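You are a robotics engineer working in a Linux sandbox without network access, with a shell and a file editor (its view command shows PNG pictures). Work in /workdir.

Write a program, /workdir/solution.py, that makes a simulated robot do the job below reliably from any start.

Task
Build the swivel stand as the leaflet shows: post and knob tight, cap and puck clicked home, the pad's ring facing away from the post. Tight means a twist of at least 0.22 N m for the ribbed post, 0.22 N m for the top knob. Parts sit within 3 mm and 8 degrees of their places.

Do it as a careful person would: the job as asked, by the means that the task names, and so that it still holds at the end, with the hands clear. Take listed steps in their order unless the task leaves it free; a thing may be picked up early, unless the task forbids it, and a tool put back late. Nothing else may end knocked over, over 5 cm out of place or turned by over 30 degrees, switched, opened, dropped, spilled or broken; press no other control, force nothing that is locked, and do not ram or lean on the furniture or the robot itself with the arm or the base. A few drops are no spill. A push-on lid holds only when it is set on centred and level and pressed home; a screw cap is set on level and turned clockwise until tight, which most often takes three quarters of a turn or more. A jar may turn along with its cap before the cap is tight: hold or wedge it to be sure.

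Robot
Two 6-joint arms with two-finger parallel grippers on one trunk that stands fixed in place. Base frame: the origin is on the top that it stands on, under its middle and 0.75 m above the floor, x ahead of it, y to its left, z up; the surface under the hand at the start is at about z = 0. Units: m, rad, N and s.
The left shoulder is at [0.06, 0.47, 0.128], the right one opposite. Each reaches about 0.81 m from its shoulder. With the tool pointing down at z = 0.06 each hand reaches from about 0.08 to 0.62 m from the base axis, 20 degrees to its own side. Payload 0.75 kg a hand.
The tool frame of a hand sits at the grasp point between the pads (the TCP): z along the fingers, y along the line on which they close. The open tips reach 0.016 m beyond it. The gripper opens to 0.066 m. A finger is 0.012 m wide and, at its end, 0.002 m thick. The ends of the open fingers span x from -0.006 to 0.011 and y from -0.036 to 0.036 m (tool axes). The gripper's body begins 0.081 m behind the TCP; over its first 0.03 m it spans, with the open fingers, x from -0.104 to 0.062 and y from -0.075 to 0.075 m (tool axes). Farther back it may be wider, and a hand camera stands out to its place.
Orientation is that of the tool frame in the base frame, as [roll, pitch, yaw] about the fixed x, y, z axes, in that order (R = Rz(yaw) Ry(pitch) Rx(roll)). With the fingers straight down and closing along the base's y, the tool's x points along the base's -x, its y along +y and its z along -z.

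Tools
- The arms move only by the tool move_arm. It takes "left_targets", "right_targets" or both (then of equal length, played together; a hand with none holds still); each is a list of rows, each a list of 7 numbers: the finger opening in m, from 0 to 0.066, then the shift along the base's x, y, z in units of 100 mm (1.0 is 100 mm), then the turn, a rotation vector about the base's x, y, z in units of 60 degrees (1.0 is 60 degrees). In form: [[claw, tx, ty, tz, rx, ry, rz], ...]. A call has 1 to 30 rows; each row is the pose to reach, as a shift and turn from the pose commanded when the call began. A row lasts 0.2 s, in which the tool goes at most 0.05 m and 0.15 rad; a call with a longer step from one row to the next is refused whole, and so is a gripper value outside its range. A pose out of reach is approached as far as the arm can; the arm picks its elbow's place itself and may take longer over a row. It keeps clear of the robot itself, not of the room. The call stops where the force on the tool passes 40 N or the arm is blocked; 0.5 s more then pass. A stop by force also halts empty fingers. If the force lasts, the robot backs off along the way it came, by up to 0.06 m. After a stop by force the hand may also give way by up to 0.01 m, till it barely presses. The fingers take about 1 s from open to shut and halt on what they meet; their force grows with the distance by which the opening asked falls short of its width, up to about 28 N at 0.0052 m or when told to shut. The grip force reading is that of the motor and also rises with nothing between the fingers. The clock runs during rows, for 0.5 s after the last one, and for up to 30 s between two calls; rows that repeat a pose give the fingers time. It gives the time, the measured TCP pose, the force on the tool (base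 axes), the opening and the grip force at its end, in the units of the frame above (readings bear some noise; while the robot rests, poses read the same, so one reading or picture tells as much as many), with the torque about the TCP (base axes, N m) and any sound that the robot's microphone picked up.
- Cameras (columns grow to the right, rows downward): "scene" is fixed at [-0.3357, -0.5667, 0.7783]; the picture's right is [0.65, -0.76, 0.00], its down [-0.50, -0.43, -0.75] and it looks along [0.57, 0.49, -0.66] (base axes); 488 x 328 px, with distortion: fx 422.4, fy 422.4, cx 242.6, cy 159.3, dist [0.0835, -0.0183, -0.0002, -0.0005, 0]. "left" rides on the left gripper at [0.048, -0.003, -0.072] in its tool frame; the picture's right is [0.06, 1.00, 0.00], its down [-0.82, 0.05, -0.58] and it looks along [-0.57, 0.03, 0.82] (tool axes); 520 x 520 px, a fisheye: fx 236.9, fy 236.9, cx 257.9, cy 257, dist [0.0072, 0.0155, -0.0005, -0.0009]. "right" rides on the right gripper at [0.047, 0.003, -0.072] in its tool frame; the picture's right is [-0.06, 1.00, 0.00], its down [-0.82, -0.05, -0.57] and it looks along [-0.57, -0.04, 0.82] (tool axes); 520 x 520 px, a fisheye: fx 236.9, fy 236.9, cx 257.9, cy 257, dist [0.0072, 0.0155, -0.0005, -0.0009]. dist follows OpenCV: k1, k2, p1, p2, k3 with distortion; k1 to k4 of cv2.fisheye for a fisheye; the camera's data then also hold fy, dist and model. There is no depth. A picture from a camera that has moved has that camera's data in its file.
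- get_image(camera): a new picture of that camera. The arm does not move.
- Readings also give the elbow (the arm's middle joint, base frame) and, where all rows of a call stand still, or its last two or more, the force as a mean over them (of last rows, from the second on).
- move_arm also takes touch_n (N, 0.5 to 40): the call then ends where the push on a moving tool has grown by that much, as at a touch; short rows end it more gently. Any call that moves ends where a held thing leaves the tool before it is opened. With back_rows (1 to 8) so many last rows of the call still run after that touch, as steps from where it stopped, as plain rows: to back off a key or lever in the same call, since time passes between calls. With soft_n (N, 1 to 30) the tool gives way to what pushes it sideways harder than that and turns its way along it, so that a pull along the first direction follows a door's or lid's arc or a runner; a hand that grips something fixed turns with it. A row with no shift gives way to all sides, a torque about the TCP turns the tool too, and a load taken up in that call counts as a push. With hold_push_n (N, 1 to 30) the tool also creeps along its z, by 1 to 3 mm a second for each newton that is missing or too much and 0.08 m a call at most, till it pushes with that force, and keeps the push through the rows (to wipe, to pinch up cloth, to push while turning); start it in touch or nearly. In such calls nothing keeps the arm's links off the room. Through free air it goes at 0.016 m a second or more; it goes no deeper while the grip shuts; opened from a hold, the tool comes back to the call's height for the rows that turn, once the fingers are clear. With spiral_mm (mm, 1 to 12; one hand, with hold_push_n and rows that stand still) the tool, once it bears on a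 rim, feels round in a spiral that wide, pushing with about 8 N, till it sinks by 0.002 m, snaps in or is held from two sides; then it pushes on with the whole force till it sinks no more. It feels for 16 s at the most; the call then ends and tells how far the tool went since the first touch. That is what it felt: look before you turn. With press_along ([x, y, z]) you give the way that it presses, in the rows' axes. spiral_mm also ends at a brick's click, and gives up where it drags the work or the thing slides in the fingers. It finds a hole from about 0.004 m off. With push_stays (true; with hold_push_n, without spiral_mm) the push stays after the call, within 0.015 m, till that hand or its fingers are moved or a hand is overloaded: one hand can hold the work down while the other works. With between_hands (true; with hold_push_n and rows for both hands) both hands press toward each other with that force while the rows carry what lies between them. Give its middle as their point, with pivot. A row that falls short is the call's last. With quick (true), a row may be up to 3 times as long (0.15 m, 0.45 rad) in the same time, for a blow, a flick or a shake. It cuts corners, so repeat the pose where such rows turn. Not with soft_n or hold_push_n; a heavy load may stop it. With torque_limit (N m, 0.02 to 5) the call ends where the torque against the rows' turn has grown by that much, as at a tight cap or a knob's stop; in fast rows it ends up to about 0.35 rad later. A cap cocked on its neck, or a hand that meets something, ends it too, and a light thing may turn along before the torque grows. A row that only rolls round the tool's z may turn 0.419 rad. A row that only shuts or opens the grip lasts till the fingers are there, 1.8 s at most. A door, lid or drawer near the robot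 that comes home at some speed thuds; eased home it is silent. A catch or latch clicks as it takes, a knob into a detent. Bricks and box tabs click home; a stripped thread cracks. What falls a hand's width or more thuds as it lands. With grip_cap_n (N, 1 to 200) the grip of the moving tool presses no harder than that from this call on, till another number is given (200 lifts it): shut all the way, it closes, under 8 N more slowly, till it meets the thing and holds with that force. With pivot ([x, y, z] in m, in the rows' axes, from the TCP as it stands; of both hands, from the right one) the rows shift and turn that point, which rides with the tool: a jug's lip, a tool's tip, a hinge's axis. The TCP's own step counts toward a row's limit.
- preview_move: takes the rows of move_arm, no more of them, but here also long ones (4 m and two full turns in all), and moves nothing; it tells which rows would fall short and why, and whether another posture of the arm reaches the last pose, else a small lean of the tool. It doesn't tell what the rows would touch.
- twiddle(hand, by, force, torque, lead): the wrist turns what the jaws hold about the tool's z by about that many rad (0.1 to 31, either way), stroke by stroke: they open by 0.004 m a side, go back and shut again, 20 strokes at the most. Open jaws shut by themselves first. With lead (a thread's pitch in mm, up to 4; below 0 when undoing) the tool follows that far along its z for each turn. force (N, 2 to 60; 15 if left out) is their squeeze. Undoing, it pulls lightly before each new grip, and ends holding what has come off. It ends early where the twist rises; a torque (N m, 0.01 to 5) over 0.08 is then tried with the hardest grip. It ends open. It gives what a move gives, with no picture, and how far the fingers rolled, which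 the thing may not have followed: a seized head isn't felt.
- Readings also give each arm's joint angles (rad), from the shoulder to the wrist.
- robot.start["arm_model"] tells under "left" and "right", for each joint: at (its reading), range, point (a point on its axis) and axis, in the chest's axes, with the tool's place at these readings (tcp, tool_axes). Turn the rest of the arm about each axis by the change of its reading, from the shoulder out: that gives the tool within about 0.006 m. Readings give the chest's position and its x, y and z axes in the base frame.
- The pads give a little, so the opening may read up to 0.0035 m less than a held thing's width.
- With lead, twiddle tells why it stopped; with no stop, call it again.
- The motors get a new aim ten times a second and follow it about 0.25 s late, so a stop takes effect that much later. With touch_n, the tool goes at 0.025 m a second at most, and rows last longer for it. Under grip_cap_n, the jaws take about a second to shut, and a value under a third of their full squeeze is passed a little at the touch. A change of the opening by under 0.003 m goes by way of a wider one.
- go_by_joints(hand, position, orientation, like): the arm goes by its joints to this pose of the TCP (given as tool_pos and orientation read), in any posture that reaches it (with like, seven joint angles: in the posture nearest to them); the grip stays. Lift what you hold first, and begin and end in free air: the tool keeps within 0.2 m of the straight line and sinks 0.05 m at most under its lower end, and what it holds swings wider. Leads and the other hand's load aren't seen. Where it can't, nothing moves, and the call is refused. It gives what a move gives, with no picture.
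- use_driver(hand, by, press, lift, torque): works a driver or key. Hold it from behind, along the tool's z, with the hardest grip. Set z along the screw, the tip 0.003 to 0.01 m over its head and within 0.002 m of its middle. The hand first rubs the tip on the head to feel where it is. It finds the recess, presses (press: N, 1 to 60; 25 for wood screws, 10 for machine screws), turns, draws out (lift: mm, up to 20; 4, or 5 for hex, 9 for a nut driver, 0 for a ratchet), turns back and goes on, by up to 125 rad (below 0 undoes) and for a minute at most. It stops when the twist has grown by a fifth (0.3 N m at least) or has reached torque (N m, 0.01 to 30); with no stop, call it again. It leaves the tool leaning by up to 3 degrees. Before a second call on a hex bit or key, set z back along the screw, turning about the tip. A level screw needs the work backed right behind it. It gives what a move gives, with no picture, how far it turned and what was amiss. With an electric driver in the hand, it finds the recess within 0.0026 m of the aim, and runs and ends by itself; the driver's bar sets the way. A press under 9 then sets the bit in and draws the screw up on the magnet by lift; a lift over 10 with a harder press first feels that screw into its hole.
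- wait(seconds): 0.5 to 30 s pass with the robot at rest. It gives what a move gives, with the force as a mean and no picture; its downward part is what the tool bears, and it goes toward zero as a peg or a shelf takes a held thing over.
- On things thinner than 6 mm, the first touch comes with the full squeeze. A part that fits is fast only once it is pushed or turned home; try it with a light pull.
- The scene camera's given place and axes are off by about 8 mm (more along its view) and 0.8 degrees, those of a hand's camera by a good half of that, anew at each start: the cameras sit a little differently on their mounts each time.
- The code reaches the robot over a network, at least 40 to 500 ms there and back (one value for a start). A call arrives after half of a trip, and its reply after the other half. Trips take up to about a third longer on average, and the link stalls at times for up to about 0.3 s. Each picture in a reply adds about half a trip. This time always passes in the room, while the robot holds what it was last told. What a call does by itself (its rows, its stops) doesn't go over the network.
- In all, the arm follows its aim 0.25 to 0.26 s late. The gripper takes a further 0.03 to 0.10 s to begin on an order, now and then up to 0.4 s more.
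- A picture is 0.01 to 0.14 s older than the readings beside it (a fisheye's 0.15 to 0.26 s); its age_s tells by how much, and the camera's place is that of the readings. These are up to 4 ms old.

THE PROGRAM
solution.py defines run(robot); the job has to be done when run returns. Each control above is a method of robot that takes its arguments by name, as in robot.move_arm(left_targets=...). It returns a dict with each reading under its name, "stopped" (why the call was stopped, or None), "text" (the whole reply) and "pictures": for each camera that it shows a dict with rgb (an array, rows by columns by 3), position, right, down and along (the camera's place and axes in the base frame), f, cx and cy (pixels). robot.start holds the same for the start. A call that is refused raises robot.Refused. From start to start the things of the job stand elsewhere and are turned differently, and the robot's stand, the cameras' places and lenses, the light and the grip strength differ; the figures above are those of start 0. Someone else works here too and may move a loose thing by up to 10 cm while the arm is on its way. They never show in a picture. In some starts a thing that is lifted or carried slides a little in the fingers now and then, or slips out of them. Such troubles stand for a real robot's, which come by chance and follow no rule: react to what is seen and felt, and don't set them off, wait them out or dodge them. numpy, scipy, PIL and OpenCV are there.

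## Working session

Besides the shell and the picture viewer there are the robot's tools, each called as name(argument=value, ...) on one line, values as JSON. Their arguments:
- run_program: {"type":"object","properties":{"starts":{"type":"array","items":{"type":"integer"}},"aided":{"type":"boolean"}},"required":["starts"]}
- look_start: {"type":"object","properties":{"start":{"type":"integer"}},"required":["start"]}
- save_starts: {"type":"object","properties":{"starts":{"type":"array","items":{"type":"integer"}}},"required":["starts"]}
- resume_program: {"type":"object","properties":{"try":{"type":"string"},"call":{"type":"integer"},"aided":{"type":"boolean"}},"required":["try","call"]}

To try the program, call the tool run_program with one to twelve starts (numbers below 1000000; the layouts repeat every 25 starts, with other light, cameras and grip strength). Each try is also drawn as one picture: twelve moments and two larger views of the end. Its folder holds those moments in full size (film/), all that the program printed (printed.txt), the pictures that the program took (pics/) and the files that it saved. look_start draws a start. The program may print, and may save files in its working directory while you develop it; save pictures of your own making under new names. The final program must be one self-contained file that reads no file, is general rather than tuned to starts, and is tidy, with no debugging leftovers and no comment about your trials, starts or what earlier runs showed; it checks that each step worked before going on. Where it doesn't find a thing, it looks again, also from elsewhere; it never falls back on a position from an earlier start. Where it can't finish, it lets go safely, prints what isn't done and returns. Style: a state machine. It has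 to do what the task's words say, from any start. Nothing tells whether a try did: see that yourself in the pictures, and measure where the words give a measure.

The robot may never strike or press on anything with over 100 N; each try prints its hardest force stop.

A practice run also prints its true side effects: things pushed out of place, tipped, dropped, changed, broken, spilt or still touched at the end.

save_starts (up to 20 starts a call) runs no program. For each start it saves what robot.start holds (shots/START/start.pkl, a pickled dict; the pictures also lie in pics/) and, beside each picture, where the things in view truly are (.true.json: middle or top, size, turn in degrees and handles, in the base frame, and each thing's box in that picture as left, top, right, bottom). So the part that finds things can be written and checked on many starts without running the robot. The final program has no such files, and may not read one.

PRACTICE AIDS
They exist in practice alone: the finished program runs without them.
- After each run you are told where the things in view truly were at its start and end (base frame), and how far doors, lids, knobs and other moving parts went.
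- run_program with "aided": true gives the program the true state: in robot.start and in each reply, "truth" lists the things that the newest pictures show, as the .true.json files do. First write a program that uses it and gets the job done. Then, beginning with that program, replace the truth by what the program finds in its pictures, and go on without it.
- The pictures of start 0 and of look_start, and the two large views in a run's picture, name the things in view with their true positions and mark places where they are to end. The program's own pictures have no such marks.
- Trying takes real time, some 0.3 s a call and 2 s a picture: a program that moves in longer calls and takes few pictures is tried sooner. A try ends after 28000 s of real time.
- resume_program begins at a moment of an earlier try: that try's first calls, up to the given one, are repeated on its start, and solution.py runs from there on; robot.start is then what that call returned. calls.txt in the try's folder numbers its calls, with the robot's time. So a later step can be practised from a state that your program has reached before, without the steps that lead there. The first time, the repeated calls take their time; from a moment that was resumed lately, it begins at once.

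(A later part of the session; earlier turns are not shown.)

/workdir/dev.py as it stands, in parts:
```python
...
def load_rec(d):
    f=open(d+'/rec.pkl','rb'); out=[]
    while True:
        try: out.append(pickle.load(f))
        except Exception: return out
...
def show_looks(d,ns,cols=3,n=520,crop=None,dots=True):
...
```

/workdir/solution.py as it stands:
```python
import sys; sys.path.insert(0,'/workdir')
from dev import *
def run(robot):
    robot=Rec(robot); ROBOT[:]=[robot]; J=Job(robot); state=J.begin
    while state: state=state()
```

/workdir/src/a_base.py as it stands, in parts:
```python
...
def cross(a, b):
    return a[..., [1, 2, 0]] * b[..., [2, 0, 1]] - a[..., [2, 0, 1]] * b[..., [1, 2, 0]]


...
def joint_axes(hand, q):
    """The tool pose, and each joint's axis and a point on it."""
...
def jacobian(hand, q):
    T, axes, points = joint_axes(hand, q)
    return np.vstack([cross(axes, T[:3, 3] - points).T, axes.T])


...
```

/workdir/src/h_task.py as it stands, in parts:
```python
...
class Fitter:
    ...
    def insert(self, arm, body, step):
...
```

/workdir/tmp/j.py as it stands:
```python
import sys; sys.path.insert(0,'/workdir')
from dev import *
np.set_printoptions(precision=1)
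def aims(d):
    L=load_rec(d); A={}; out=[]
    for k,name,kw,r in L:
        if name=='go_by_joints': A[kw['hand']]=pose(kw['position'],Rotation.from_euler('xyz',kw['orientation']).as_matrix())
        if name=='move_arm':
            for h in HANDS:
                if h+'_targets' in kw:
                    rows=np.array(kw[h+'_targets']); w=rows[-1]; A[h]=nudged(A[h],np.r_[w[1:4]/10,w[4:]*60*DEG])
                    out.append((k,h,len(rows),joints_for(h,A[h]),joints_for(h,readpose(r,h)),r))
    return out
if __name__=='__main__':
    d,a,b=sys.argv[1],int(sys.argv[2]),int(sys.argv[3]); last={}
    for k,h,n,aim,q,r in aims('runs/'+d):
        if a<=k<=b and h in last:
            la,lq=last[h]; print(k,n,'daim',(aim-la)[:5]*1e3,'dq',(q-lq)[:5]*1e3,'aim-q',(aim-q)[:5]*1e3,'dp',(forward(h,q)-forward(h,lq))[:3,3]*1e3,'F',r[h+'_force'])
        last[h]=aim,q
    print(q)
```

run_program(starts=[0,5,13], aided=true)

```text
start 0: the program crashed; ended at 257 s after 176 calls; force stops 0; side effects: none; picture: runs/014_start0/film.png
truly, at the start (base frame, m): round base plate middle [0.176, 0.155, 0.03], turned -30.0 degrees; steel slug middle [0.379, 0.02, 0.007], turned -6.0 degrees; steel slug middle [0.446, 0.084, 0.007], turned 88.0 degrees; steel slug middle [0.316, 0.169, 0.007], turned -134.0 degrees; steel slug middle [0.3, 0.231, 0.007], turned 4.0 degrees; base cover middle [0.227, 0.424, 0.017], turned 110.0 degrees; silver trim ring middle [0.297, -0.039, 0.004], turned 21.0 degrees; white glide ring middle [0.224, -0.02, 0.004], turned -34.0 degrees; white glide ring middle [0.373, -0.062, 0.004], turned 168.0 degrees; two armed collar middle [0.288, -0.217, 0.017], turned 165.0 degrees; pinned link middle [0.536, -0.378, 0.014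], turned -73.0 degrees; pad socket middle [0.2, -0.091, 0.018], turned -76.0 degrees; ring marked pad middle [0.405, -0.343, 0.069], turned -90.0 degrees; watch cradle middle [0.198, -0.247, 0.013], turned 81.0 degrees; ribbed post middle [0.318, 0.045, 0.043], turned 18.0 degrees; top knob middle [0.44, -0.175, 0.01], turned 149.0 degrees
truly, at the end (base frame, m): round base plate middle [0.193, -0.002, 0.03], turned -31.0 degrees; steel slug middle [0.156, -0.011, 0.015], turned -82.0 degrees; steel slug middle [0.202, -0.039, 0.015], turned 73.0 degrees; steel slug middle [0.184, 0.035, 0.015], turned -165.0 degrees; steel slug middle [0.274, 0.187, 0.007], turned 8.0 degrees; base cover middle [0.227, 0.424, 0.017], turned 110.0 degrees; silver trim ring middle [0.297, -0.039, 0.004], turned 21.0 degrees; white glide ring middle [0.181, -0.173, 0.004], turned -35.0 degrees; white glide ring middle [0.373, -0.062, 0.004], turned 168.0 degrees; two armed collar middle [0.288, -0.217, 0.017], turned 165.0 degrees; pinned link middle [0.536, -0.378, 0.014], turned -73.0 degrees; pad socket middle [0.315, -0.112, 0.018], turned -121.0 degrees; ring marked pad middle [0.405, -0.343, 0.069], turned -90.0 degrees; watch cradle middle [0.198, -0.247, 0.013], turned 81.0 degrees; ribbed post middle [0.318, 0.045, 0.043], turned 18.0 degrees; top knob middle [0.44, -0.175, 0.01], turned 149.0 degrees
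Traceback (most recent call last):
  File "solution.py", line 5, in run
    while state: state=state()
                       ~~~~~^^
  File "/workdir/src/i_job.py", line 62, in take
    self.pick(move.arm, move.body, move.tool)
    ~~~~~~~~~^^^^^^^^^^^^^^^^^^^^^^^^^^^^^^^^
  File "/workdir/src/h_task.py", line 121, in pick
    raise Setback(f"the {body.kind} is not where it was")
dev.Setback: the slug is not where it was

start 5: the program crashed; ended at 552 s after 367 calls; force stops 1, the hardest at 40 N; side effects: sw collar is still touched; picture: runs/014_start5/film.png
truly, at the start (base frame, m): round base plate middle [0.202, 0.157, 0.03], turned -74.0 degrees; steel slug middle [0.447, 0.262, 0.007], turned -30.0 degrees; steel slug middle [0.433, 0.162, 0.007], turned 156.0 degrees; steel slug middle [0.35, -0.136, 0.007], turned -99.0 degrees; steel slug middle [0.394, 0.298, 0.007], turned 3.0 degrees; base cover middle [0.243, 0.46, 0.017], turned -144.0 degrees; silver trim ring middle [0.296, -0.02, 0.004], turned -103.0 degrees; white glide ring middle [0.223, -0.097, 0.004], turned -125.0 degrees; white glide ring middle [0.423, 0.029, 0.004], turned 107.0 degrees; two armed collar middle [0.148, -0.261, 0.017], turned -80.0 degrees; pinned link middle [0.504, -0.349, 0.014], turned 113.0 degrees; pad socket middle [0.259, -0.164, 0.018], turned -98.0 degrees; ring marked pad middle [0.405, -0.343, 0.069], turned -90.0 degrees; watch cradle middle [0.297, -0.396, 0.013], turned -110.0 degrees; ribbed post middle [0.149, 0.296, 0.043], turned 114.0 degrees; top knob middle [0.428, -0.154, 0.01], turned -133.0 degrees
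truly, at the end (base frame, m): round base plate middle [0.18, -0.014, 0.03], turned -101.0 degrees; base cover middle [0.179, -0.014, 0.022], turned 132.0 degrees; silver trim ring middle [0.18, -0.015, 0.043], turned -142.0 degrees; white glide ring middle [0.18, -0.014, 0.091], turned -109.0 degrees; white glide ring middle [0.423, 0.029, 0.004], turned 107.0 degrees; two armed collar middle [0.149, -0.26, 0.017], turned -80.0 degrees; pinned link middle [0.504, -0.349, 0.014], turned 113.0 degrees; pad socket middle [0.259, -0.164, 0.018], turned -98.0 degrees; ring marked pad middle [0.405, -0.343, 0.069], turned -90.0 degrees; watch cradle middle [0.297, -0.396, 0.013], turned -110.0 degrees; ribbed post middle [0.18, -0.014, 0.09], turned 70.0 degrees; top knob middle [0.428, -0.154, 0.01], turned -133.0 degrees; red pin cap middle [0.309, 0.113, 0.006], turned 44.0 degrees; white watch puck middle [0.441, -0.088, 0.006], turned -33.0 degrees
Traceback (most recent call last):
  File "solution.py", line 5, in run
    while state: state=state()
                       ~~~~~^^
  File "/workdir/src/i_job.py", line 62, in take
    self.pick(move.arm, move.body, move.tool)
    ~~~~~~~~~^^^^^^^^^^^^^^^^^^^^^^^^^^^^^^^^
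  File "/workdir/src/h_task.py", line 123, in pick
    arm.settle(body.T @ tool, PINCH, 1.2 * MM, 1.0 * MM)
    ~~~~~~~~~~^^^^^^^^^^^^^^^^^^^^^^^^^^^^^^^^^^^^^^^^^^
  File "/workdir/src/d_arm.py", line 158, in settle
    self.follow([self.q + self.trim(self.q, T, point, level * 0.2 * MM / within)], rest=1)
    ~~~~~~~~~~~^^^^^^^^^^^^^^^^^^^^^^^^^^^^^^^^^^^^^^^^^^^^^^^^^^^^^^^^^^^^^^^^^^^^^^^^^^^
  File "/workdir/src/d_arm.py", line 106, in follow
    self.send(aims, pace, rest)
    ~~~~~~~~~^^^^^^^^^^^^^^^^^^
  File "/workdir/src/d_arm.py", line 80, in send
    self.play(np.stack([np.interp(marks, times, column) for column in aims.T], 1))
    ~~~~~~~~~^^^^^^^^^^^^^^^^^^^^^^^^^^^^^^^^^^^^^^^^^^^^^^^^^^^^^^^^^^^^^^^^^^^^^
  File "/workdir/src/d_arm.py", line 91, in play
    raise Setback(f"the {self.hand} arm stopped: {self.reply['stopped']}")
dev.Setback: the right arm stopped: stopped in row 2 (right hand): the force on the tool passed its limit at 40 N (the readings are from after the stop); the commanded pose is now the measured one

start 13: the program crashed; ended at 639 s after 368 calls; force stops 0; side effects: sw glide1 is still touched; sw glide1 does not stay where it was left; picture: runs/014_start13/film.png
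truly, at the start (base frame, m): round base plate middle [0.256, 0.081, 0.03], turned 56.0 degrees; steel slug middle [0.264, 0.261, 0.007], turned -67.0 degrees; steel slug middle [0.325, -0.053, 0.007], turned -136.0 degrees; steel slug middle [0.37, 0.229, 0.007], turned -37.0 degrees; steel slug middle [0.41, -0.026, 0.007], turned -157.0 degrees; base cover middle [0.441, 0.434, 0.017], turned 118.0 degrees; silver trim ring middle [0.152, 0.305, 0.004], turned 84.0 degrees; white glide ring middle [0.494, -0.194, 0.004], turned 92.0 degrees; white glide ring middle [0.431, -0.143, 0.004], turned -99.0 degrees; two armed collar middle [0.309, -0.229, 0.017], turned 169.0 degrees; pinned link middle [0.584, -0.217, 0.014], turned 39.0 degrees; pad socket middle [0.514, -0.331, 0.018], turned -156.0 degrees; ring marked pad middle [0.405, -0.343, 0.069], turned -90.0 degrees; watch cradle middle [0.239, -0.364, 0.013], turned -35.0 degrees; ribbed post middle [0.082, 0.242, 0.043], turned 164.0 degrees; top knob middle [0.079, -0.121, 0.01], turned 4.0 degrees
truly, at the end (base frame, m): base cover middle [0.181, -0.001, 0.022], turned 37.0 degrees; silver trim ring middle [0.181, -0.001, 0.043], turned 94.0 degrees; white glide ring middle [0.494, -0.194, 0.004], turned 92.0 degrees; white glide ring middle [0.182, 0.0, 0.131], turned -62.0 degrees; two armed collar middle [0.309, -0.229, 0.017], turned 169.0 degrees; pinned link middle [0.584, -0.217, 0.014], turned 39.0 degrees; pad socket middle [0.514, -0.331, 0.018], turned -156.0 degrees; ring marked pad middle [0.405, -0.343, 0.069], turned -90.0 degrees; ribbed post middle [0.181, -0.001, 0.09], turned 145.0 degrees; top knob middle [0.079, -0.121, 0.01], turned 4.0 degrees; red pin cap middle [0.261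, -0.071, 0.006], turned -91.0 degrees; white watch puck middle [0.188, -0.131, 0.006], turned -75.0 degrees; swivel stand leaflet middle [0.586, 0.097, 0.133], turned -87.0 degrees
Traceback (most recent call last):
  File "solution.py", line 5, in run
    while state: state=state()
                       ~~~~~^^
  File "/workdir/src/i_job.py", line 73, in fit
    seat = self.insert(arm, body, step)
  File "/workdir/src/h_task.py", line 203, in insert
    raise Setback(f"the {step.name} does not go on")
dev.Setback: the lower glide ring does not go on
```

```bash
cd /workdir; grep -E "pick|peck|twist|seen|TEXT|down" runs/014_start5/notes.txt | cut -c1-150; echo; grep -E "pick|peck|twist|TEXT" runs/014_start13/notes.txt | cut -c1-130 | head -32; grep -A9 "pick glide" runs/014_start13/notes.txt | cut -c1-150; python tmp/j.py 014_start5 362 367
```

```text
[45] pick glide right lean 0.0 width 0.038 off [  0.13   0.11  -1.23   1.31 -15.42  -2.05]
[54]    set down 0.919 est-true [1.1 0.3 0. ] tilt 0.0/0
[61] pick cap left lean 0.0 width 0.017 off [-0.51 -0.35 -1.19  1.72 -4.47 -0.59]
[70]    set down 0.936 None
[74] pick plate left lean 0.0 width 0.021 off [-0.17  0.22 -1.02  3.07  3.54 -1.08]
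[83]    set down 0.868 est-true [1.6 0.1 0. ] tilt 0.0/0
[88] pick slug right lean 0.0 width 0.027 off [-0.13  0.53 -0.2   2.22  0.32 -1.91]
[99]    peck [0.54 0.46 7.93] [0.66 0.86 5.45] entry 4.5 F [-1.7, -3.3, 8.1]
[107]    peck [ 0.62  1.18 11.14] [-0.39 -0.75  2.14] entry 4.5 F [-1.0, -1.8, 1.1]
[112]    seen 0.562 [-0.07 -0.17  0.15 11.05 -2.2   0.05] ([0.206, 0.015, 0.015], [0.008, 0.022], -83.0, 0)
[122] pick slug left lean 0.0 width 0.027 off [ -0.25   1.61  -0.68   0.55 -18.31  -3.77]
[133]    peck [ 0.52 -0.87  8.06] [-0.47  1.13  1.21] entry 4.5 F [-0.6, 6.4, 6.5]
[138]    seen 0.832 [ -0.11   0.1    0.07 -13.92  -4.41   0.08] ([0.152, 0.017, 0.015], [0.008, 0.022], 125.0, 0)
[143] pick slug left lean 0.0 width 0.026 off [-0.35 -0.54 -1.07 -2.7   0.63  0.29]
[156]    peck [ 0.26 -1.81 10.35] [-0.33 -1.89  5.6 ] entry 4.5 F [-1.2, 5.1, 6.1]
[160]    peck [ 0.56 -0.81  9.33] [0.3  0.28 1.4 ] entry 4.5 F [0.0, 4.8, 3.0]
[165]    seen 0.728 [ 0.1   0.02  0.46 -7.42  3.96  0.02] ([0.152, -0.038, 0.015], [0.008, 0.022], -73.0, 0)
[171] pick slug left lean 0.0 width 0.027 off [-0.51 -0.17  0.2  -0.96 -8.82  0.48]
[187]    peck [ 0.09 -0.61  4.9 ] [-0.17 -0.14  4.07] entry 4.5 F [-1.9, 5.4, 6.6]
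[195]    peck [ 1.27 -3.8  23.01] [ 0.57 -1.59  4.95] entry 4.5 F [1.0, -1.7, 10.3]
[204]    peck [ 1.38 -3.55 20.63] [-0.49  1.12  1.55] entry 4.5 F [-0.8, 3.3, 3.9]
[209]    seen 0.665 [-0.02  0.22  0.03 -3.61  5.41  0.01] ([0.206, -0.038, 0.015], [0.008, 0.022], -45.0, 0)
[213] pick cover left lean 0.0 width 0.037 off [ -1.18  -0.03  -0.97   2.07  -3.84 -10.43]
[226]    peck [ 0.16 -1.29 28.01] [-0.66  1.13 19.34] entry 24 F [-1.1, 5.0, 1.0]
[228]    down [-0.23 -0.1  -1.04] F [0.8, -3.5, 10.2]
[232]    seen 0.92 [-0.25 -0.12 -0.82 -8.34  5.28  0.04] ([0.179, -0.011, 0.022], [0.005, 0.039], 142.0, 0)
[238] pick trim left lean 0.0 width 0.041 off [1.19 0.4  0.77 3.56 3.29 7.05]
[246]    peck [ 0.16 -1.47 15.44] [-0.39  0.24  0.77] entry 6.5 F [0.0, 3.2, 1.8]
[248]    down [-0.39 -0.43 -0.02] F [0.1, -0.1, 4.7]
[252]    seen 0.544 [-0.1  -0.29  0.37 -3.26  2.01  0.03] ([0.179, -0.012, 0.043], [0.039, 0.047], -132.0, 0)
[258] pick post left lean 20.0 width 0.038 off [-0.95  0.76 -1.39 -6.13 -8.41  0.87]
[267]    set down 0.902 est-true [ 2.8 -0.2  0. ] tilt 0.0/0
[272] pick post left lean 0.0 width 0.038 off [ 0.59 -0.63 -0.68 -7.23 -3.96 -3.14]
[279]    peck [ 0.33 -0.41 19.19] [-0.21  0.6   6.81] entry 13 F [1.4, -1.1, 1.6]
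[281]    down [ 0.   -0.48  3.67] F [2.1, -2.3, 10.6]
[334]       twist [0.77, 0.77, 0.78] ([0.18, -0.014, 0.09], [0.047, 0.133], 70.0, 0) -101.0
[338]    seen 0.674 [ 0.37 -0.67  0.44  1.75  2.33 -0.04] ([0.18, -0.014, 0.09], [0.047, 0.133], 70.0, 0)
[344] pick glide right lean 0.0 width 0.037 off [-1.24 -0.44 -0.95  1.39 -2.06  4.82]
[354]    peck [-0.38  0.23 26.62] [-0.66 -0.31 26.31] entry 32 F [-0.1, -1.0, 1.1]
[356]    down [-0.19  0.62 -0.04] F [0.5, 2.5, 11.5]
[360]    seen 0.702 [-0.35 -0.17  0.18 22.36 -3.86 -0.07] ([0.18, -0.014, 0.091], [0.087, 0.095], -109.0, 0)
[367]       TEXT stopped in row 2 (right hand): the force on the tool passed its limit at 40 N (the readings are from after the stop); the commanded p

[42] pick plate left lean 0.0 width 0.021 off [ 0.   -0.11 -0.88 -2.16  2.69 -2.37]
[58] pick slug right lean 0.0 width 0.027 off [-0.73 -0.15 -0.44 -3.45 -5.17  1.29]
[68]    peck [ 0.35  1.06 10.51] [-0.12 -0.77  1.9 ] entry 4.5 F [-2.6, -7.1, 3.9]
[78] pick slug right lean 0.0 width 0.027 off [-0.71 -0.69 -2.6   9.26 -4.13 -3.17]
[91]    peck [0.13 0.07 5.51] [-0.35 -1.03  2.46] entry 4.5 F [-1.5, -4.1, 5.9]
[102] pick slug left lean 0.0 width 0.027 off [-0.12 -0.3  -0.51 -0.05 -1.37  6.19]
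[110]    peck [ 0.51 -1.23 12.  ] [ 0.43 -2.31  5.51] entry 4.5 F [-0.4, 0.4, 6.7]
[119]    peck [ 0.28 -0.2   7.08] [0.02 0.55 1.08] entry 4.5 F [0.6, -0.1, 3.6]
[129] pick slug left lean 0.0 width 0.027 off [ -0.52   0.02  -0.67  -2.89   1.32 -11.83]
[139]    peck [ 0.39 -1.05 11.49] [-0.21  0.94  1.48] entry 4.5 F [-2.4, 5.3, 3.5]
[148] pick cover left lean 0.0 width 0.038 off [ 1.18 -0.41  0.48  0.58  5.76  9.17]
[156]    peck [ 0.54 -0.55 28.08] [-0.66  0.86 16.32] entry 24 F [-1.9, 0.2, 1.2]
[168] pick trim left lean 20.0 width 0.039 off [-0.51 -0.75 -0.79  0.5   1.22  2.9 ]
[179]    peck [ 0.4  -0.56  9.35] [-0.26  0.38  1.62] entry 6.5 F [-0.8, 0.7, 2.6]
[194] pick post left lean 10.0 width 0.038 off [-0.35 -0.24  0.89 -5.21 16.74  5.18]
[207] pick post left lean 0.0 width 0.038 off [-1.07  0.33 -1.14  4.35 -2.86 -1.32]
[222]    peck [ 0.32 -0.15 11.42] [-0.05  0.42  7.8 ] entry 13 F [0.7, -0.3, 0.9]
[277]       twist [0.62, 0.64, 0.73] ([0.184, 0.004, 0.09], [0.047, 0.133], 146.0, 0) 41.0
[286] pick glide right lean 0.0 width 0.038 off [-0.74  0.22 -0.45 -3.15  4.65  6.8 ]
[309]    peck [ 2.07 -0.27 36.4 ] [ 2.55 -0.21 34.8 ] entry 32 F [2.8, -6.7, 14.1]
[323]    peck [-0.16 -0.63 38.66] [ 2.09  0.58 33.24] entry 32 F [-0.2, -3.9, 10.8]
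[331]    peck [-0.44  0.38 39.8 ] [ 1.95  0.81 33.43] entry 32 F [0.0, -2.8, 9.4]
[335]    peck [ 0.16  0.17 37.4 ] [ 2.1   0.43 33.38] entry 32 F [-0.8, -7.2, 9.2]
[346]    peck [-0.48 -0.3  39.23] [ 1.04  1.83 36.4 ] entry 32 F [-1.2, 0.1, 15.1]
[352]    peck [-0.16  0.02 39.71] [ 0.68  3.54 35.92] entry 32 F [-0.7, -2.7, 11.5]
[362]    peck [ 0.45 -0.15 39.02] [ 1.23  2.45 36.05] entry 32 F [0.5, -2.8, 12.4]
[367]    peck [ 0.31  0.15 38.86] [ 0.71  0.79 37.16] entry 32 F [1.7, 2.9, 15.2]
[286] pick glide right lean 0.0 width 0.038 off [-0.74  0.22 -0.45 -3.15  4.65  6.8 ]
[288]    in hand 0.614 [-0.39  0.03 -0.56 -0.4  -2.4   0.2 ]
[288] CHECKPOINT fit
[290]       look right 0.443 0.143 [ 0.1   0.26 60.16] est-true [1.8 0.3 1.2] tilt 2.5/1
[296]       look right 0.111 0.127 [ 1.35  0.26 37.86] est-true [ 2.1  0.3 17.9] tilt 0.8/52
[309]    peck [ 2.07 -0.27 36.4 ] [ 2.55 -0.21 34.8 ] entry 32 F [2.8, -6.7, 14.1]
[310]       look right 0.086 0.186 [ 2.41 -0.01 34.62] est-true [ 1.2  1.  15.6] tilt 0.4/47
[323]    peck [-0.16 -0.63 38.66] [ 2.09  0.58 33.24] entry 32 F [-0.2, -3.9, 10.8]
[324]       look right 0.095 0.139 [ 2.16  0.49 33.28] est-true [ 1.9  0.6 14.3] tilt 0.7/47
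[331]    peck [-0.44  0.38 39.8 ] [ 1.95  0.81 33.43] entry 32 F [0.0, -2.8, 9.4]
363 7 daim [  -6.   141.7   66.2   13.1 -173.5] dq [ -10.2  114.8   65.1   11.9 -165.1] aim-q [ -4.2   8.9   4.    2.2 -13.6] dp [  1.4  -1.9 -42.5] F [-4.4, -4.7, 25.0]
364 2 daim [ 0.   6.4 -0.  -0.  -7.3] dq [-0.2  0.4 -0.4  0.   0. ] aim-q [ -4.   14.9   4.4   2.2 -21. ] dp [0.1 0.1 0. ] F [-5.3, -7.5, 27.5]
365 2 daim [ 0.   5.5  0.   1.4 -4.6] dq [-0.4 -0.2  0.7  0.7 -2.5] aim-q [ -3.6  20.6   3.7   3.  -23.1] dp [ 0.1  0.2 -0.1] F [-5.5, -8.5, 31.3]
366 2 daim [-0.   4.9  0.   0.8 -3.1] dq [ 0.8 -1.1  0.3 -1.6 -3.6] aim-q [ -4.4  26.6   3.3   5.4 -22.7] dp [0.3 0.6 0.2] F [-5.9, -9.7, 34.2]
367 2 daim [ 0.   5.6 -0.   0.7 -1.5] dq [ 0.2 -1.7 -0.4 -1.  -0.1] aim-q [ -4.6  33.9   3.8   7.1 -24.1] dp [0.2 0.3 0.5] F [-1.5, -1.6, 7.5]
[ 1.2 -0.1  2.5  0.1  0.8 -0.2]
```

```bash
cd /workdir && export OPENBLAS_NUM_THREADS=1 && cat > tmp/t.py <<'EOF'
import sys; sys.path.insert(0,'/workdir')
from dev import *
D=sorted(glob.glob(f'runs/{sys.argv[1]}_*')); t0=min(os.path.getmtime(d+'/solution.py') for d in D)
for d in D:
    L=load_rec(d); clock={}; c=0
    for k,n,kw,r in L: c=r.get('clock',c); clock[k]=c
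    ck=sorted((int(f.split('_')[-1][:-4]),os.path.getmtime(f)-t0) for f in glob.glob(d+'/ck_*'))
    print(d,sum(n=='get_image' for k,n,kw,r in L),' '.join(f'{k}:{clock[k]:.0f}s@{t:.0f}' for k,t in ck[::3]+[(L[-1][0],os.path.getmtime(d+'/rec.pkl')-t0)]),'film',round(os.path.getmtime(d+'/film.png')-t0))
EOF
python tmp/t.py 014; ps aux | head -20 | cut -c1-150; du -sh runs; df -h /workdir | tail -1
python -c "
from dev import *
show_looks('runs/014_start13',[290,296],2,400,crop=(260,270,150),dots=True); a=cv2.imread('tmp/a.png')
show_looks('runs/014_start5',[348,362],2,400,crop=(260,270,150),dots=True); b=cv2.imread('tmp/a.png')
cv2.imwrite('tmp/a.png',np.hstack([a,b]))"; python tmp/j.py 014_start13 289 300;  python tmp/j.py 014_start5 176 204
```

```text
runs/014_start0 49 37:62s@105 81:146s@204 132:204s@286 174:253s@363 176:257s@369 film -1798039897
runs/014_start13 79 37:77s@116 73:162s@207 104:214s@277 144:277s@368 170:324s@443 209:387s@530 368:638s@1048 film -1798039897
runs/014_start5 85 37:68s@111 83:158s@212 124:218s@288 165:272s@369 215:340s@472 252:390s@552 338:509s@772 367:552s@843 film -1798039897
USER       PID %CPU %MEM    VSZ   RSS TTY      STAT START   TIME COMMAND
root         1  0.3  0.3  65092 13068 ?        S<Ll 13:16   0:28 /process_api --firecracker-init --addr 0.0.0.0:2024 --max-ws-buffer-size 32768 --bloc
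root         2  0.0  0.0      0     0 ?        S    13:16   0:00 [kthreadd]
root         3  0.0  0.0      0     0 ?        S    13:16   0:00 [pool_workqueue_release]
root         4  0.0  0.0      0     0 ?        I<   13:16   0:00 [kworker/R-rcu_gp]
root         5  0.0  0.0      0     0 ?        I<   13:16   0:00 [kworker/R-sync_wq]
root         6  0.0  0.0      0     0 ?        I<   13:16   0:00 [kworker/R-kvfree_rcu_reclaim]
root         7  0.0  0.0      0     0 ?        I<   13:16   0:00 [kworker/R-slub_flushwq]
root         8  0.0  0.0      0     0 ?        I<   13:16   0:00 [kworker/R-netns]
root        10  0.0  0.0      0     0 ?        I<   13:16   0:00 [kworker/0:0H-kblockd]
root        13  0.0  0.0      0     0 ?        I<   13:16   0:00 [kworker/R-mm_percpu_wq]
root        14  0.0  0.0      0     0 ?        S    13:16   0:00 [ksoftirqd/0]
root        15  0.0  0.0      0     0 ?        I    13:16   0:00 [rcu_preempt]
root        16  0.0  0.0      0     0 ?        S    13:16   0:00 [rcu_exp_par_gp_kthread_worker/0]
root        17  0.0  0.0      0     0 ?        S    13:16   0:00 [rcu_exp_gp_kthread_worker]
root        18  0.0  0.0      0     0 ?        S    13:16   0:00 [migration/0]
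root        19  0.0  0.0      0     0 ?        I<   13:16   0:00 [kworker/R-vmap_drain]
root        20  0.0  0.0      0     0 ?        I<   13:16   0:00 [kworker/R-vmap_drain_helpers]
root        21  0.0  0.0      0     0 ?        S    13:16   0:00 [cpuhp/0]
root        22  0.0  0.0      0     0 ?        S    13:16   0:00 [cpuhp/1]
852M	runs
/dev/vda        252G  2.5G   79G   3% /
289 12 daim [ 597.5  -49.5 -303.     3.   387.3] dq [ 598.6  -76.  -301.6    2.1  386.6] aim-q [  2.1  -7.9 -19.8   2.2  -0.6] dp [-249.5  153.2  127. ] F [-1.7, -9.7, -2.5]
291 6 daim [ 0.1 40.4 17.3  0.2 -2.1] dq [ 1.2 27.8  1.5 -1.2 -4.7] aim-q [ 0.9  4.6 -4.   3.6  2. ] dp [  0.    1.5 -14.3] F [0.9, 0.2, 9.8]
292 3 daim [  0.   -0.   23.5  -3.9 -20.9] dq [ -0.2   0.5  20.8  -3.9 -26.5] aim-q [ 1.2  4.2 -1.3  3.6  7.6] dp [ 1.1  0.8 -6.5] F [2.4, 6.2, 10.7]
293 2 daim [0.  0.  0.  3.8 8.1] dq [-1.8  3.6 -1.1  1.9  5.9] aim-q [ 3.   0.6 -0.2  5.4  9.7] dp [ 0.3 -1.  -1.4] F [1.6, -1.7, 4.7]
294 2 daim [0.  0.  0.  5.2 5.2] dq [ 0.1 -0.9  1.9  0.  -1. ] aim-q [ 2.9  1.5 -2.1 10.6 15.9] dp [-0.1 -0.2 -0.1] F [2.7, 1.1, 4.7]
295 2 daim [0.  0.  0.  4.2 3.7] dq [-1.1 -0.7  0.8  1.9  0.9] aim-q [ 4.   2.2 -2.9 12.9 18.7] dp [ 0.1 -0.4  0.1] F [2.4, 2.6, 6.7]
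297 2 daim [0.  0.  0.  5.1 0.6] dq [-2.8  0.3 -0.4  7.   2.3] aim-q [ 6.8  1.9 -2.5 11.  16.9] dp [-0.1 -0.4 -0.1] F [2.4, 0.8, 4.5]
298 2 daim [-3.4  0.   0.   0.   0. ] dq [ 0.4  2.8 -4.5 -0.3  6.7] aim-q [ 3.1 -0.9  2.  11.3 10.3] dp [-0.2 -0.3  0. ] F [0.2, -3.2, 3.2]
299 2 daim [ 0.   0.   0.   4.5 -7.4] dq [-3.3  0.4 -0.   7.7  1.9] aim-q [ 6.4 -1.3  2.1  8.1  0.9] dp [ 0.  -0.4 -0.2] F [1.3, -3.5, 6.1]
300 3 daim [  4.    0.    0.  -18.6  -1.5] dq [ 2.1  0.1  0.3 -6.7 -0.6] aim-q [ 8.2 -1.4  1.8 -3.7  0. ] dp [ 0.3 -0.  -0.1] F [1.9, 4.0, 7.7]
[ 1.3  0.5  1.1 -0.   1.6 -0.1]
176 5 daim [ -0.4  35.5 -55.4  -8.   35.4] dq [ -2.9  39.1 -42.4  -2.2  33.5] aim-q [ -4.  -12.  -17.8  -1.9   2.4] dp [ 2.3 -1.  -8.2] F [-3.2, 10.8, -1.1]
178 2 daim [ 0.   0.   0.   9.9 -4.7] dq [ 0.2  1.  -2.1  2.   1.1] aim-q [ -4.2 -12.9 -15.7   5.9  -3.4] dp [-0.4 -0.4  0.1] F [-2.8, 9.0, -1.0]
179 2 daim [ 0.  -0.   0.   1.3 -0.7] dq [ 0.5 -1.1  0.3  2.7 -0.8] aim-q [ -4.7 -11.9 -16.    4.5  -3.3] dp [-0.7 -0.4  0.5] F [-3.0, 6.8, -0.7]
180 2 daim [ 0.   0.   0.  -8.3 -0.8] dq [-1.   2.5 -3.8 -4.2  0.4] aim-q [ -3.7 -14.4 -12.2   0.4  -4.6] dp [ 1.5 -0.3 -0.3] F [-3.1, 11.2, -0.4]
181 2 daim [0.  0.  0.  8.7 9.9] dq [-0.1  0.7 -2.1  3.4 11. ] aim-q [ -3.6 -15.1 -10.    5.8  -5.6] dp [-1.1  1.4  0.4] F [-1.8, 5.4, -1.2]
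182 2 daim [ 0.   0.   0.   1.1 -5.6] dq [-0.1  1.3 -1.9  2.6  0.1] aim-q [ -3.4 -16.3  -8.2   4.3 -11.3] dp [-0.3 -0.5 -0.1] F [-3.4, 10.0, -0.8]
183 3 daim [  0.    0.   30.1  -5.2 -29.7] dq [ -0.3  -0.2  21.7   0.5 -37.4] aim-q [ -3.2 -16.2   0.2  -1.4  -3.6] dp [ 0.6 -1.5 -6.4] F [0.9, -5.4, 3.6]
184 2 daim [ 0.   0.   0.  -0.6 11.2] dq [-0.1 -0.8  4.3 -0.1 -1.4] aim-q [ -3.1 -15.4  -4.1  -2.    9.1] dp [-0.2  0.8 -0.8] F [3.8, -11.1, 4.6]
185 2 daim [ 0.   0.   0.  -0.5  5.1] dq [ 0.1 -2.2  3.3 -5.3 11.7] aim-q [ -3.2 -13.1  -7.4   2.8   2.5] dp [0.  3.2 0.3] F [-0.7, -0.9, -0.4]
186 2 daim [  0.    0.    0.    6.2 -14.9] dq [-0.2  1.8 -2.3  5.5 -7.6] aim-q [ -3.  -14.9  -5.1   3.6  -4.8] dp [-0.3 -2.2 -0.3] F [-0.6, 2.1, 0.7]
187 5 daim [-0.  15.7 -0.  -0.   0. ] dq [-0.6  1.4  0.3  2.1  1.2] aim-q [-2.3 -0.6 -5.4  1.5 -6. ] dp [-0.2  0.4 -0.8] F [-1.9, 5.4, 6.6]
189 7 daim [  0.  -40.3  -0.   -0.    0. ] dq [-0.2 -1.8  1.2  0.2 -2.5] aim-q [ -2.1 -39.1  -6.6   1.3  -3.5] dp [ 0.2 -0.3  0.6] F [2.8, -6.8, -2.4]
190 3 daim [  0.   -0.  -53.2  -0.5  53.9] dq [  0.4  -2.3 -39.4  -0.8  47. ] aim-q [ -2.5 -36.8 -20.3   1.6   3.5] dp [ 0.3 -1.4 12.8] F [-0.5, 0.9, -4.7]
191 2 daim [ 0.   0.  -2.1 -1.1  0. ] dq [-0.   0.9 -3.3 -0.1  4.4] aim-q [ -2.4 -37.7 -19.2   0.6  -1. ] dp [-0.   0.1  0.5] F [-0.5, -0.2, -3.9]
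192 2 daim [ 0.   0.   0.  -0.8 -7.4] dq [ 0.6 -1.3 -5.8 -2.2 -1.6] aim-q [ -3.  -36.3 -13.3   2.   -6.7] dp [ 0.7 -1.8  2.3] F [-1.6, 2.2, -2.7]
193 2 daim [ 0.   0.   0.   0.  14.1] dq [-0.2 -0.6 -2.9 -0.  12.3] aim-q [ -2.8 -35.7 -10.4   2.   -4.9] dp [-0.4  1.6  1.3] F [0.5, -2.7, -2.2]
194 2 daim [ 0.   0.   0.  -0.  -7.1] dq [-0.1 -0.6 -4.   0.2 -2.6] aim-q [ -2.7 -35.1  -6.4   1.8  -9.5] dp [ 0.5 -1.5  1.4] F [-0.2, -0.8, -2.4]
195 9 daim [ 0.  70.2  0.   0.  -0. ] dq [ -0.   31.7   4.2   0.2 -10. ] aim-q [ -2.6   3.4 -10.7   1.6   0.6] dp [ -0.5   1.6 -18. ] F [1.0, -1.7, 10.3]
197 7 daim [  0.  -42.5  -0.    0.    0. ] dq [-0.3 -0.3 -0.6 -0.1  4.9] aim-q [ -2.4 -38.7 -10.1   1.7  -4.3] dp [-0.1  0.8  0.4] F [0.5, -3.2, -3.4]
198 3 daim [ -0.   -0.  -41.7   0.   38. ] dq [  0.2  -3.8 -30.6   1.1  30.9] aim-q [ -2.6 -34.9 -21.3   0.6   2.8] dp [ 0.3 -2.2 11. ] F [-0.8, 1.4, -5.1]
199 2 daim [ 0.   0.   0.  -0.   2.8] dq [-0.3 -0.7 -8.6 -0.3  9.5] aim-q [ -2.3 -34.3 -12.6   0.9  -3.8] dp [ 0.3 -0.3  2.9] F [-1.7, 3.3, -3.5]
200 2 daim [0.  0.  0.  0.  4.1] dq [ 0.1 -0.9  0.2  0.2 -3.4] aim-q [ -2.4 -33.3 -12.8   0.7   3.6] dp [ 0.1 -0.7  0.4] F [2.6, -5.7, -2.0]
201 2 daim [-0.   0.   0.  -0.4  5. ] dq [-0.2  0.3 -1.4 -0.2 12. ] aim-q [ -2.2 -33.6 -11.4   0.4  -3.4] dp [-0.5  2.   0.4] F [-1.3, 3.5, -3.2]
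202 2 daim [ 0.   0.   0.  -0.  -9.6] dq [ -0.1  -0.3  -1.8   0.5 -16.1] aim-q [ -2.1 -33.4  -9.7  -0.    3.1] dp [ 1.1 -3.5  0.4] F [1.8, -5.3, -1.6]
203 2 daim [ 0.   0.   0.   0.  10.7] dq [-0.3  0.2 -0.2 -0.6 11.3] aim-q [ -1.8 -33.6  -9.5   0.6   2.5] dp [-0.4  2.2  0.1] F [2.0, -5.4, -3.0]
204 9 daim [ 0.  64.1  0.   0.   0. ] dq [ 0.2 37.1 -1.4  1.3  6.3] aim-q [-2.  -6.5 -8.1 -0.8 -3.8] dp [ -1.6   3.7 -19. ] F [-0.8, 3.3, 3.9]
[ 1.2 -0.1  2.5  0.1  0.8 -0.2]
```

View /workdir/tmp/a.png

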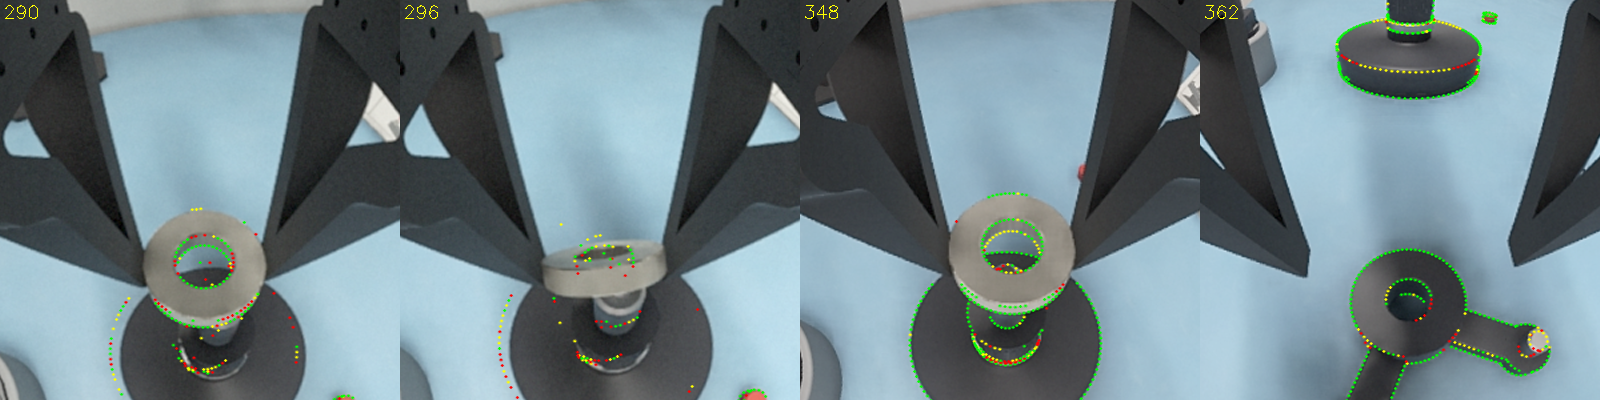

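```bash
cd /workdir && export OPENBLAS_NUM_THREADS=1 && cat > tmp/f.py <<'EOF'
import sys; sys.path.insert(0,'/workdir'); sys.path.insert(0,'/workdir/tmp')
from j import *
def grav(h,q):
    T,ax,pt=joint_axes(h,q)
    # moment of a unit weight at the elbow, the wrist, the tool point and beside it
    P=[pt[2],pt[3],T[:3,3],T[:3,3]+0.1*T[:3,0]]; n=[2,3,6,6]
    return np.array([cross(ax,p-pt)[:,2]*(np.arange(6)<k) for p,k in zip(P,n)]).T
for d in ('014_start0','014_start5','014_start13'):
    A=aims('runs/'+d)
    for h in HANDS:
        R=[(aim-q,jacobian(h,q).T@np.r_[r.get(h+'_mean force',r[h+'_force']),r[h+'_torque']],grav(h,q),r[h+'_grasp_force']) for k,hh,n,aim,q,r in A[:-1] if hh==h]
        if len(R)<40: continue
        e,t,g,gf=map(np.array,zip(*R)); print(d,h,len(e))
        for j in range(6):
            X=np.c_[e[:,j],g[:,j],np.ones(len(e))]; c=np.linalg.lstsq(X,-t[:,j],rcond=1e-6)[0]; res=(X@c+t[:,j])/c[0]
            sag=-(X[:,1:]@c[1:])/c[0]
            print('  J',j+1,'K %.0f'%c[0],'res mrad %.1f'%(res.std()*1e3),'sag mean %.1f sd %.1f'%(sag.mean()*1e3,sag.std()*1e3),'coef',-c[1:],'load pct',np.percentile((e[:,j]-sag)*1e3,[5,25,75,95]))
EOF
python tmp/f.py
```

```text
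014_start0 left 91
  J 1 K 22 res mrad 10.8 sag mean 0.3 sd 0.0 coef [-0. -0. -0. -0.  0.] load pct [-6.1 -1.9  2.3  5. ]
  J 2 K 66 res mrad 12.9 sag mean -16.2 sd 1.1 coef [-2.1  0.7  3.6 -1.5 -0. ] load pct [-18.4 -13.6   5.7  12.1]
  J 3 K 87 res mrad 13.7 sag mean -5.5 sd 0.8 coef [ 0.  -3.9 -2.3  0.8 -2.1] load pct [-13.   -6.6   1.2   9.7]
  J 4 K 0 res mrad 293.6 sag mean -29.0 sd 23.8 coef [-0.  -0.   1.3 -0.1 -0. ] load pct [12.  18.4 30.  74.8]
  J 5 K 73 res mrad 11.7 sag mean -0.4 sd 1.0 coef [-0.   0.  10.3 -4.   0.3] load pct [-7.6 -4.7  2.5  5.7]
  J 6 K 8 res mrad 5.4 sag mean -0.2 sd 0.1 coef [-0.  -0.  -0.   0.2 -0. ] load pct [-8.1 -4.   4.2  8.5]
014_start5 left 213
  J 1 K 35 res mrad 6.5 sag mean -2.0 sd 0.0 coef [-0.  -0.  -0.  -0.  -0.1] load pct [-3.8 -0.3  4.6  6.8]
  J 2 K 144 res mrad 8.9 sag mean -16.7 sd 4.2 coef [-8.2 11.9 -2.8  3.6  1.7] load pct [-16.1  -3.4  10.9  26.6]
  J 3 K 184 res mrad 5.5 sag mean -7.8 sd 0.6 coef [-0.   6.9 -3.4  1.1 -0.2] load pct [-13.2  -4.9   7.7  11.2]
  J 4 K 13 res mrad 9.1 sag mean -0.3 sd 1.3 coef [-0.  -0.  -0.8  0.4 -0. ] load pct [-3.3 -0.5  2.5  5.1]
  J 5 K 35 res mrad 22.3 sag mean 6.6 sd 2.4 coef [-0.  -0.   1.8 -1.3  0.3] load pct [-15.3 -11.5  -4.6  -0.6]
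  J 6 K 13 res mrad 6.1 sag mean -0.6 sd 1.2 coef [ 0.  0. -0. -4.  0.] load pct [-14.4  -5.8   3.1   8.9]
014_start5 right 66
  J 1 K 29 res mrad 7.9 sag mean 1.0 sd 0.0 coef [-0. -0. -0. -0.  0.] load pct [-9.1 -5.   2.6  4.3]
  J 2 K 93 res mrad 12.8 sag mean -16.8 sd 3.4 coef [ 13.4 -20.1  -1.4  10.   -5.4] load pct [-19.3  -6.6  12.5  29.7]
  J 3 K 158 res mrad 5.7 sag mean -8.2 sd 1.6 coef [ -0.  -18.7   2.8  18.3  -2.4] load pct [-13.2  -4.5   5.1  12. ]
  J 4 K 0 res mrad 1642.0 sag mean 131.1 sd 624.2 coef [ 0.  -0.  -3.6 -2.2  0.1] load pct [-928.8 -471.3  276.   435.6]
  J 5 K 71 res mrad 11.9 sag mean 1.5 sd 2.4 coef [ 0.   0.   3.5 12.9 -1.1] load pct [-14.1  -5.3   0.8   6.3]
  J 6 K 11 res mrad 4.9 sag mean 0.1 sd 1.1 coef [ 0.  -0.  -0.  -5.4  0. ] load pct [-12.   -6.8   2.1   5.2]
014_start13 left 170
  J 1 K 50 res mrad 5.1 sag mean -1.6 sd 0.0 coef [-0.  -0.  -0.  -0.  -0.1] load pct [-5.  -3.   4.2  8.1]
  J 2 K 147 res mrad 8.2 sag mean -16.5 sd 4.1 coef [-1.1 -0.6  4.6  2.2 -0.1] load pct [-14.2  -1.6  12.8  26.4]
  J 3 K 176 res mrad 4.9 sag mean -10.4 sd 2.1 coef [-0.  -2.  -0.1  4.3 -1.5] load pct [-8.6 -2.4  7.1 13.6]
  J 4 K 24 res mrad 6.0 sag mean 1.7 sd 1.3 coef [-0.  -0.  -1.3  0.8  0. ] load pct [-8.6 -3.7  0.4  3.7]
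  J 5 K 74 res mrad 8.9 sag mean 2.3 sd 1.4 coef [-0.   0.   4.9 -1.3  0.2] load pct [-13.8  -4.6   0.1   3.5]
  J 6 K 12 res mrad 6.2 sag mean -0.4 sd 0.2 coef [ 0.  0. -0. -2. -0.] load pct [-13.4  -6.    2.9   7.5]
014_start13 right 116
  J 1 K 67 res mrad 4.6 sag mean -1.7 sd 0.0 coef [-0.  -0.  -0.  -0.  -0.1] load pct [-7.7 -3.1  6.5 16.5]
  J 2 K 111 res mrad 9.7 sag mean -23.8 sd 6.3 coef [-78.3 110.4 -40.7  16.7  23.1] load pct [-8.3 -0.8 19.3 40.6]
  J 3 K 156 res mrad 7.7 sag mean -14.8 sd 3.8 coef [ 0.  69.6  2.8 -1.9 18.7] load pct [-9.8  1.7 14.8 18.6]
  J 4 K 42 res mrad 4.1 sag mean 0.0 sd 0.6 coef [ 0.   0.   8.7 -0.6  0.1] load pct [-4.9 -0.7  3.4 16.2]
  J 5 K 108 res mrad 10.0 sag mean -1.4 sd 0.1 coef [ 0.  -0.   1.8 -1.  -0.1] load pct [-3.3  1.2  8.1 18.3]
  J 6 K 11 res mrad 3.6 sag mean -0.9 sd 0.6 coef [ 0.  -0.   0.   4.7  0. ] load pct [-7.  -3.7  3.6  7.6]
```

```bash
cd /workdir && export OPENBLAS_NUM_THREADS=1 && cat > tmp/f2.py <<'EOF'
import sys; sys.path.insert(0,'/workdir'); sys.path.insert(0,'/workdir/tmp')
from j import *
from scipy.optimize import least_squares
def grav(h,q):
    T,ax,pt=joint_axes(h,q)
    P=[pt[2],pt[3],T[:3,3]]; n=[2,3,6]
    return np.array([cross(ax,p-pt)[:,2]*(np.arange(6)<k) for p,k in zip(P,n)]).T
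for d in ('014_start0','014_start5','014_start13'):
    A=aims('runs/'+d)
    for h in HANDS[:1]:
        R=[(aim-q,jacobian(h,q),np.r_[r.get(h+'_mean force',r[h+'_force']),r[h+'_torque']],grav(h,q)) for k,hh,n,aim,q,r in A[:-1] if hh==h and k<215]
        e,J,W,g=map(np.array,zip(*R)); print(d,h,len(e))
        for name,M in (('full',np.linalg.inv(J.transpose(0,2,1))[:,:3]),('pos',np.linalg.pinv(J[:,:3].transpose(0,2,1))),('pos3',np.pad(np.linalg.inv(J[:,:3,:3].transpose(0,2,1)),((0,0),(0,0),(0,3))))):
            X=np.concatenate([-M*e[:,None,:],-M@g],2).reshape(-1,9); y=W[:,:3].ravel()
            c=least_squares(lambda c:X@c-y,np.linalg.lstsq(X,y,rcond=None)[0],loss='cauchy').x
            print('  ',name,c,'med res',np.median(abs(X@c-y)).round(2),'of',np.median(abs(y)))
EOF
python tmp/f2.py
```

```text
014_start0 left 91
   full [    51.7    103.8     57.6  -1115.1    -54.4    -19.7     -6.1 -35742.7  35741.5] med res 0.85 of 1.5
   pos [    9.    101.    166.5   -35.5   188.5 68551.3     3.9   -10.3     5.3] med res 1.11 of 1.5
   pos3 [ 22.1  78.6  32.7 -74.8 304.9  53.9  -4.8 -46.9  46.4] med res 1.13 of 1.5
014_start5 left 109
   full [    30.1     86.4     84.3    -81.1    -57.9      2.7     -1.8 -29991.5  29989.4] med res 0.71 of 1.6
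   pos [     51.7     114.8     214.5      45.5     213.  -105334.8       2.1     -13.5       9.3] med res 0.94 of 1.6
   pos3 [   35.7    99.8    92.7 -2988.7 -2822.4 -3334.5    -2.3    42.7   -45.6] med res 1.04 of 1.6
014_start13 left 104
   full [  31.7   90.5   91.9   19.6  -69.9   -1.7   -0.3  745.1 -747.8] med res 0.67 of 1.3250000000000002
   pos [   44.4   105.6   155.9    -3.6   105.9 66488.2     3.7    -4.4    -0.6] med res 0.89 of 1.3250000000000002
   pos3 [   27.     82.3    85.1 12395.    673.  -1510.8    -0.     -0.7    -2.1] med res 0.93 of 1.3250000000000002
```

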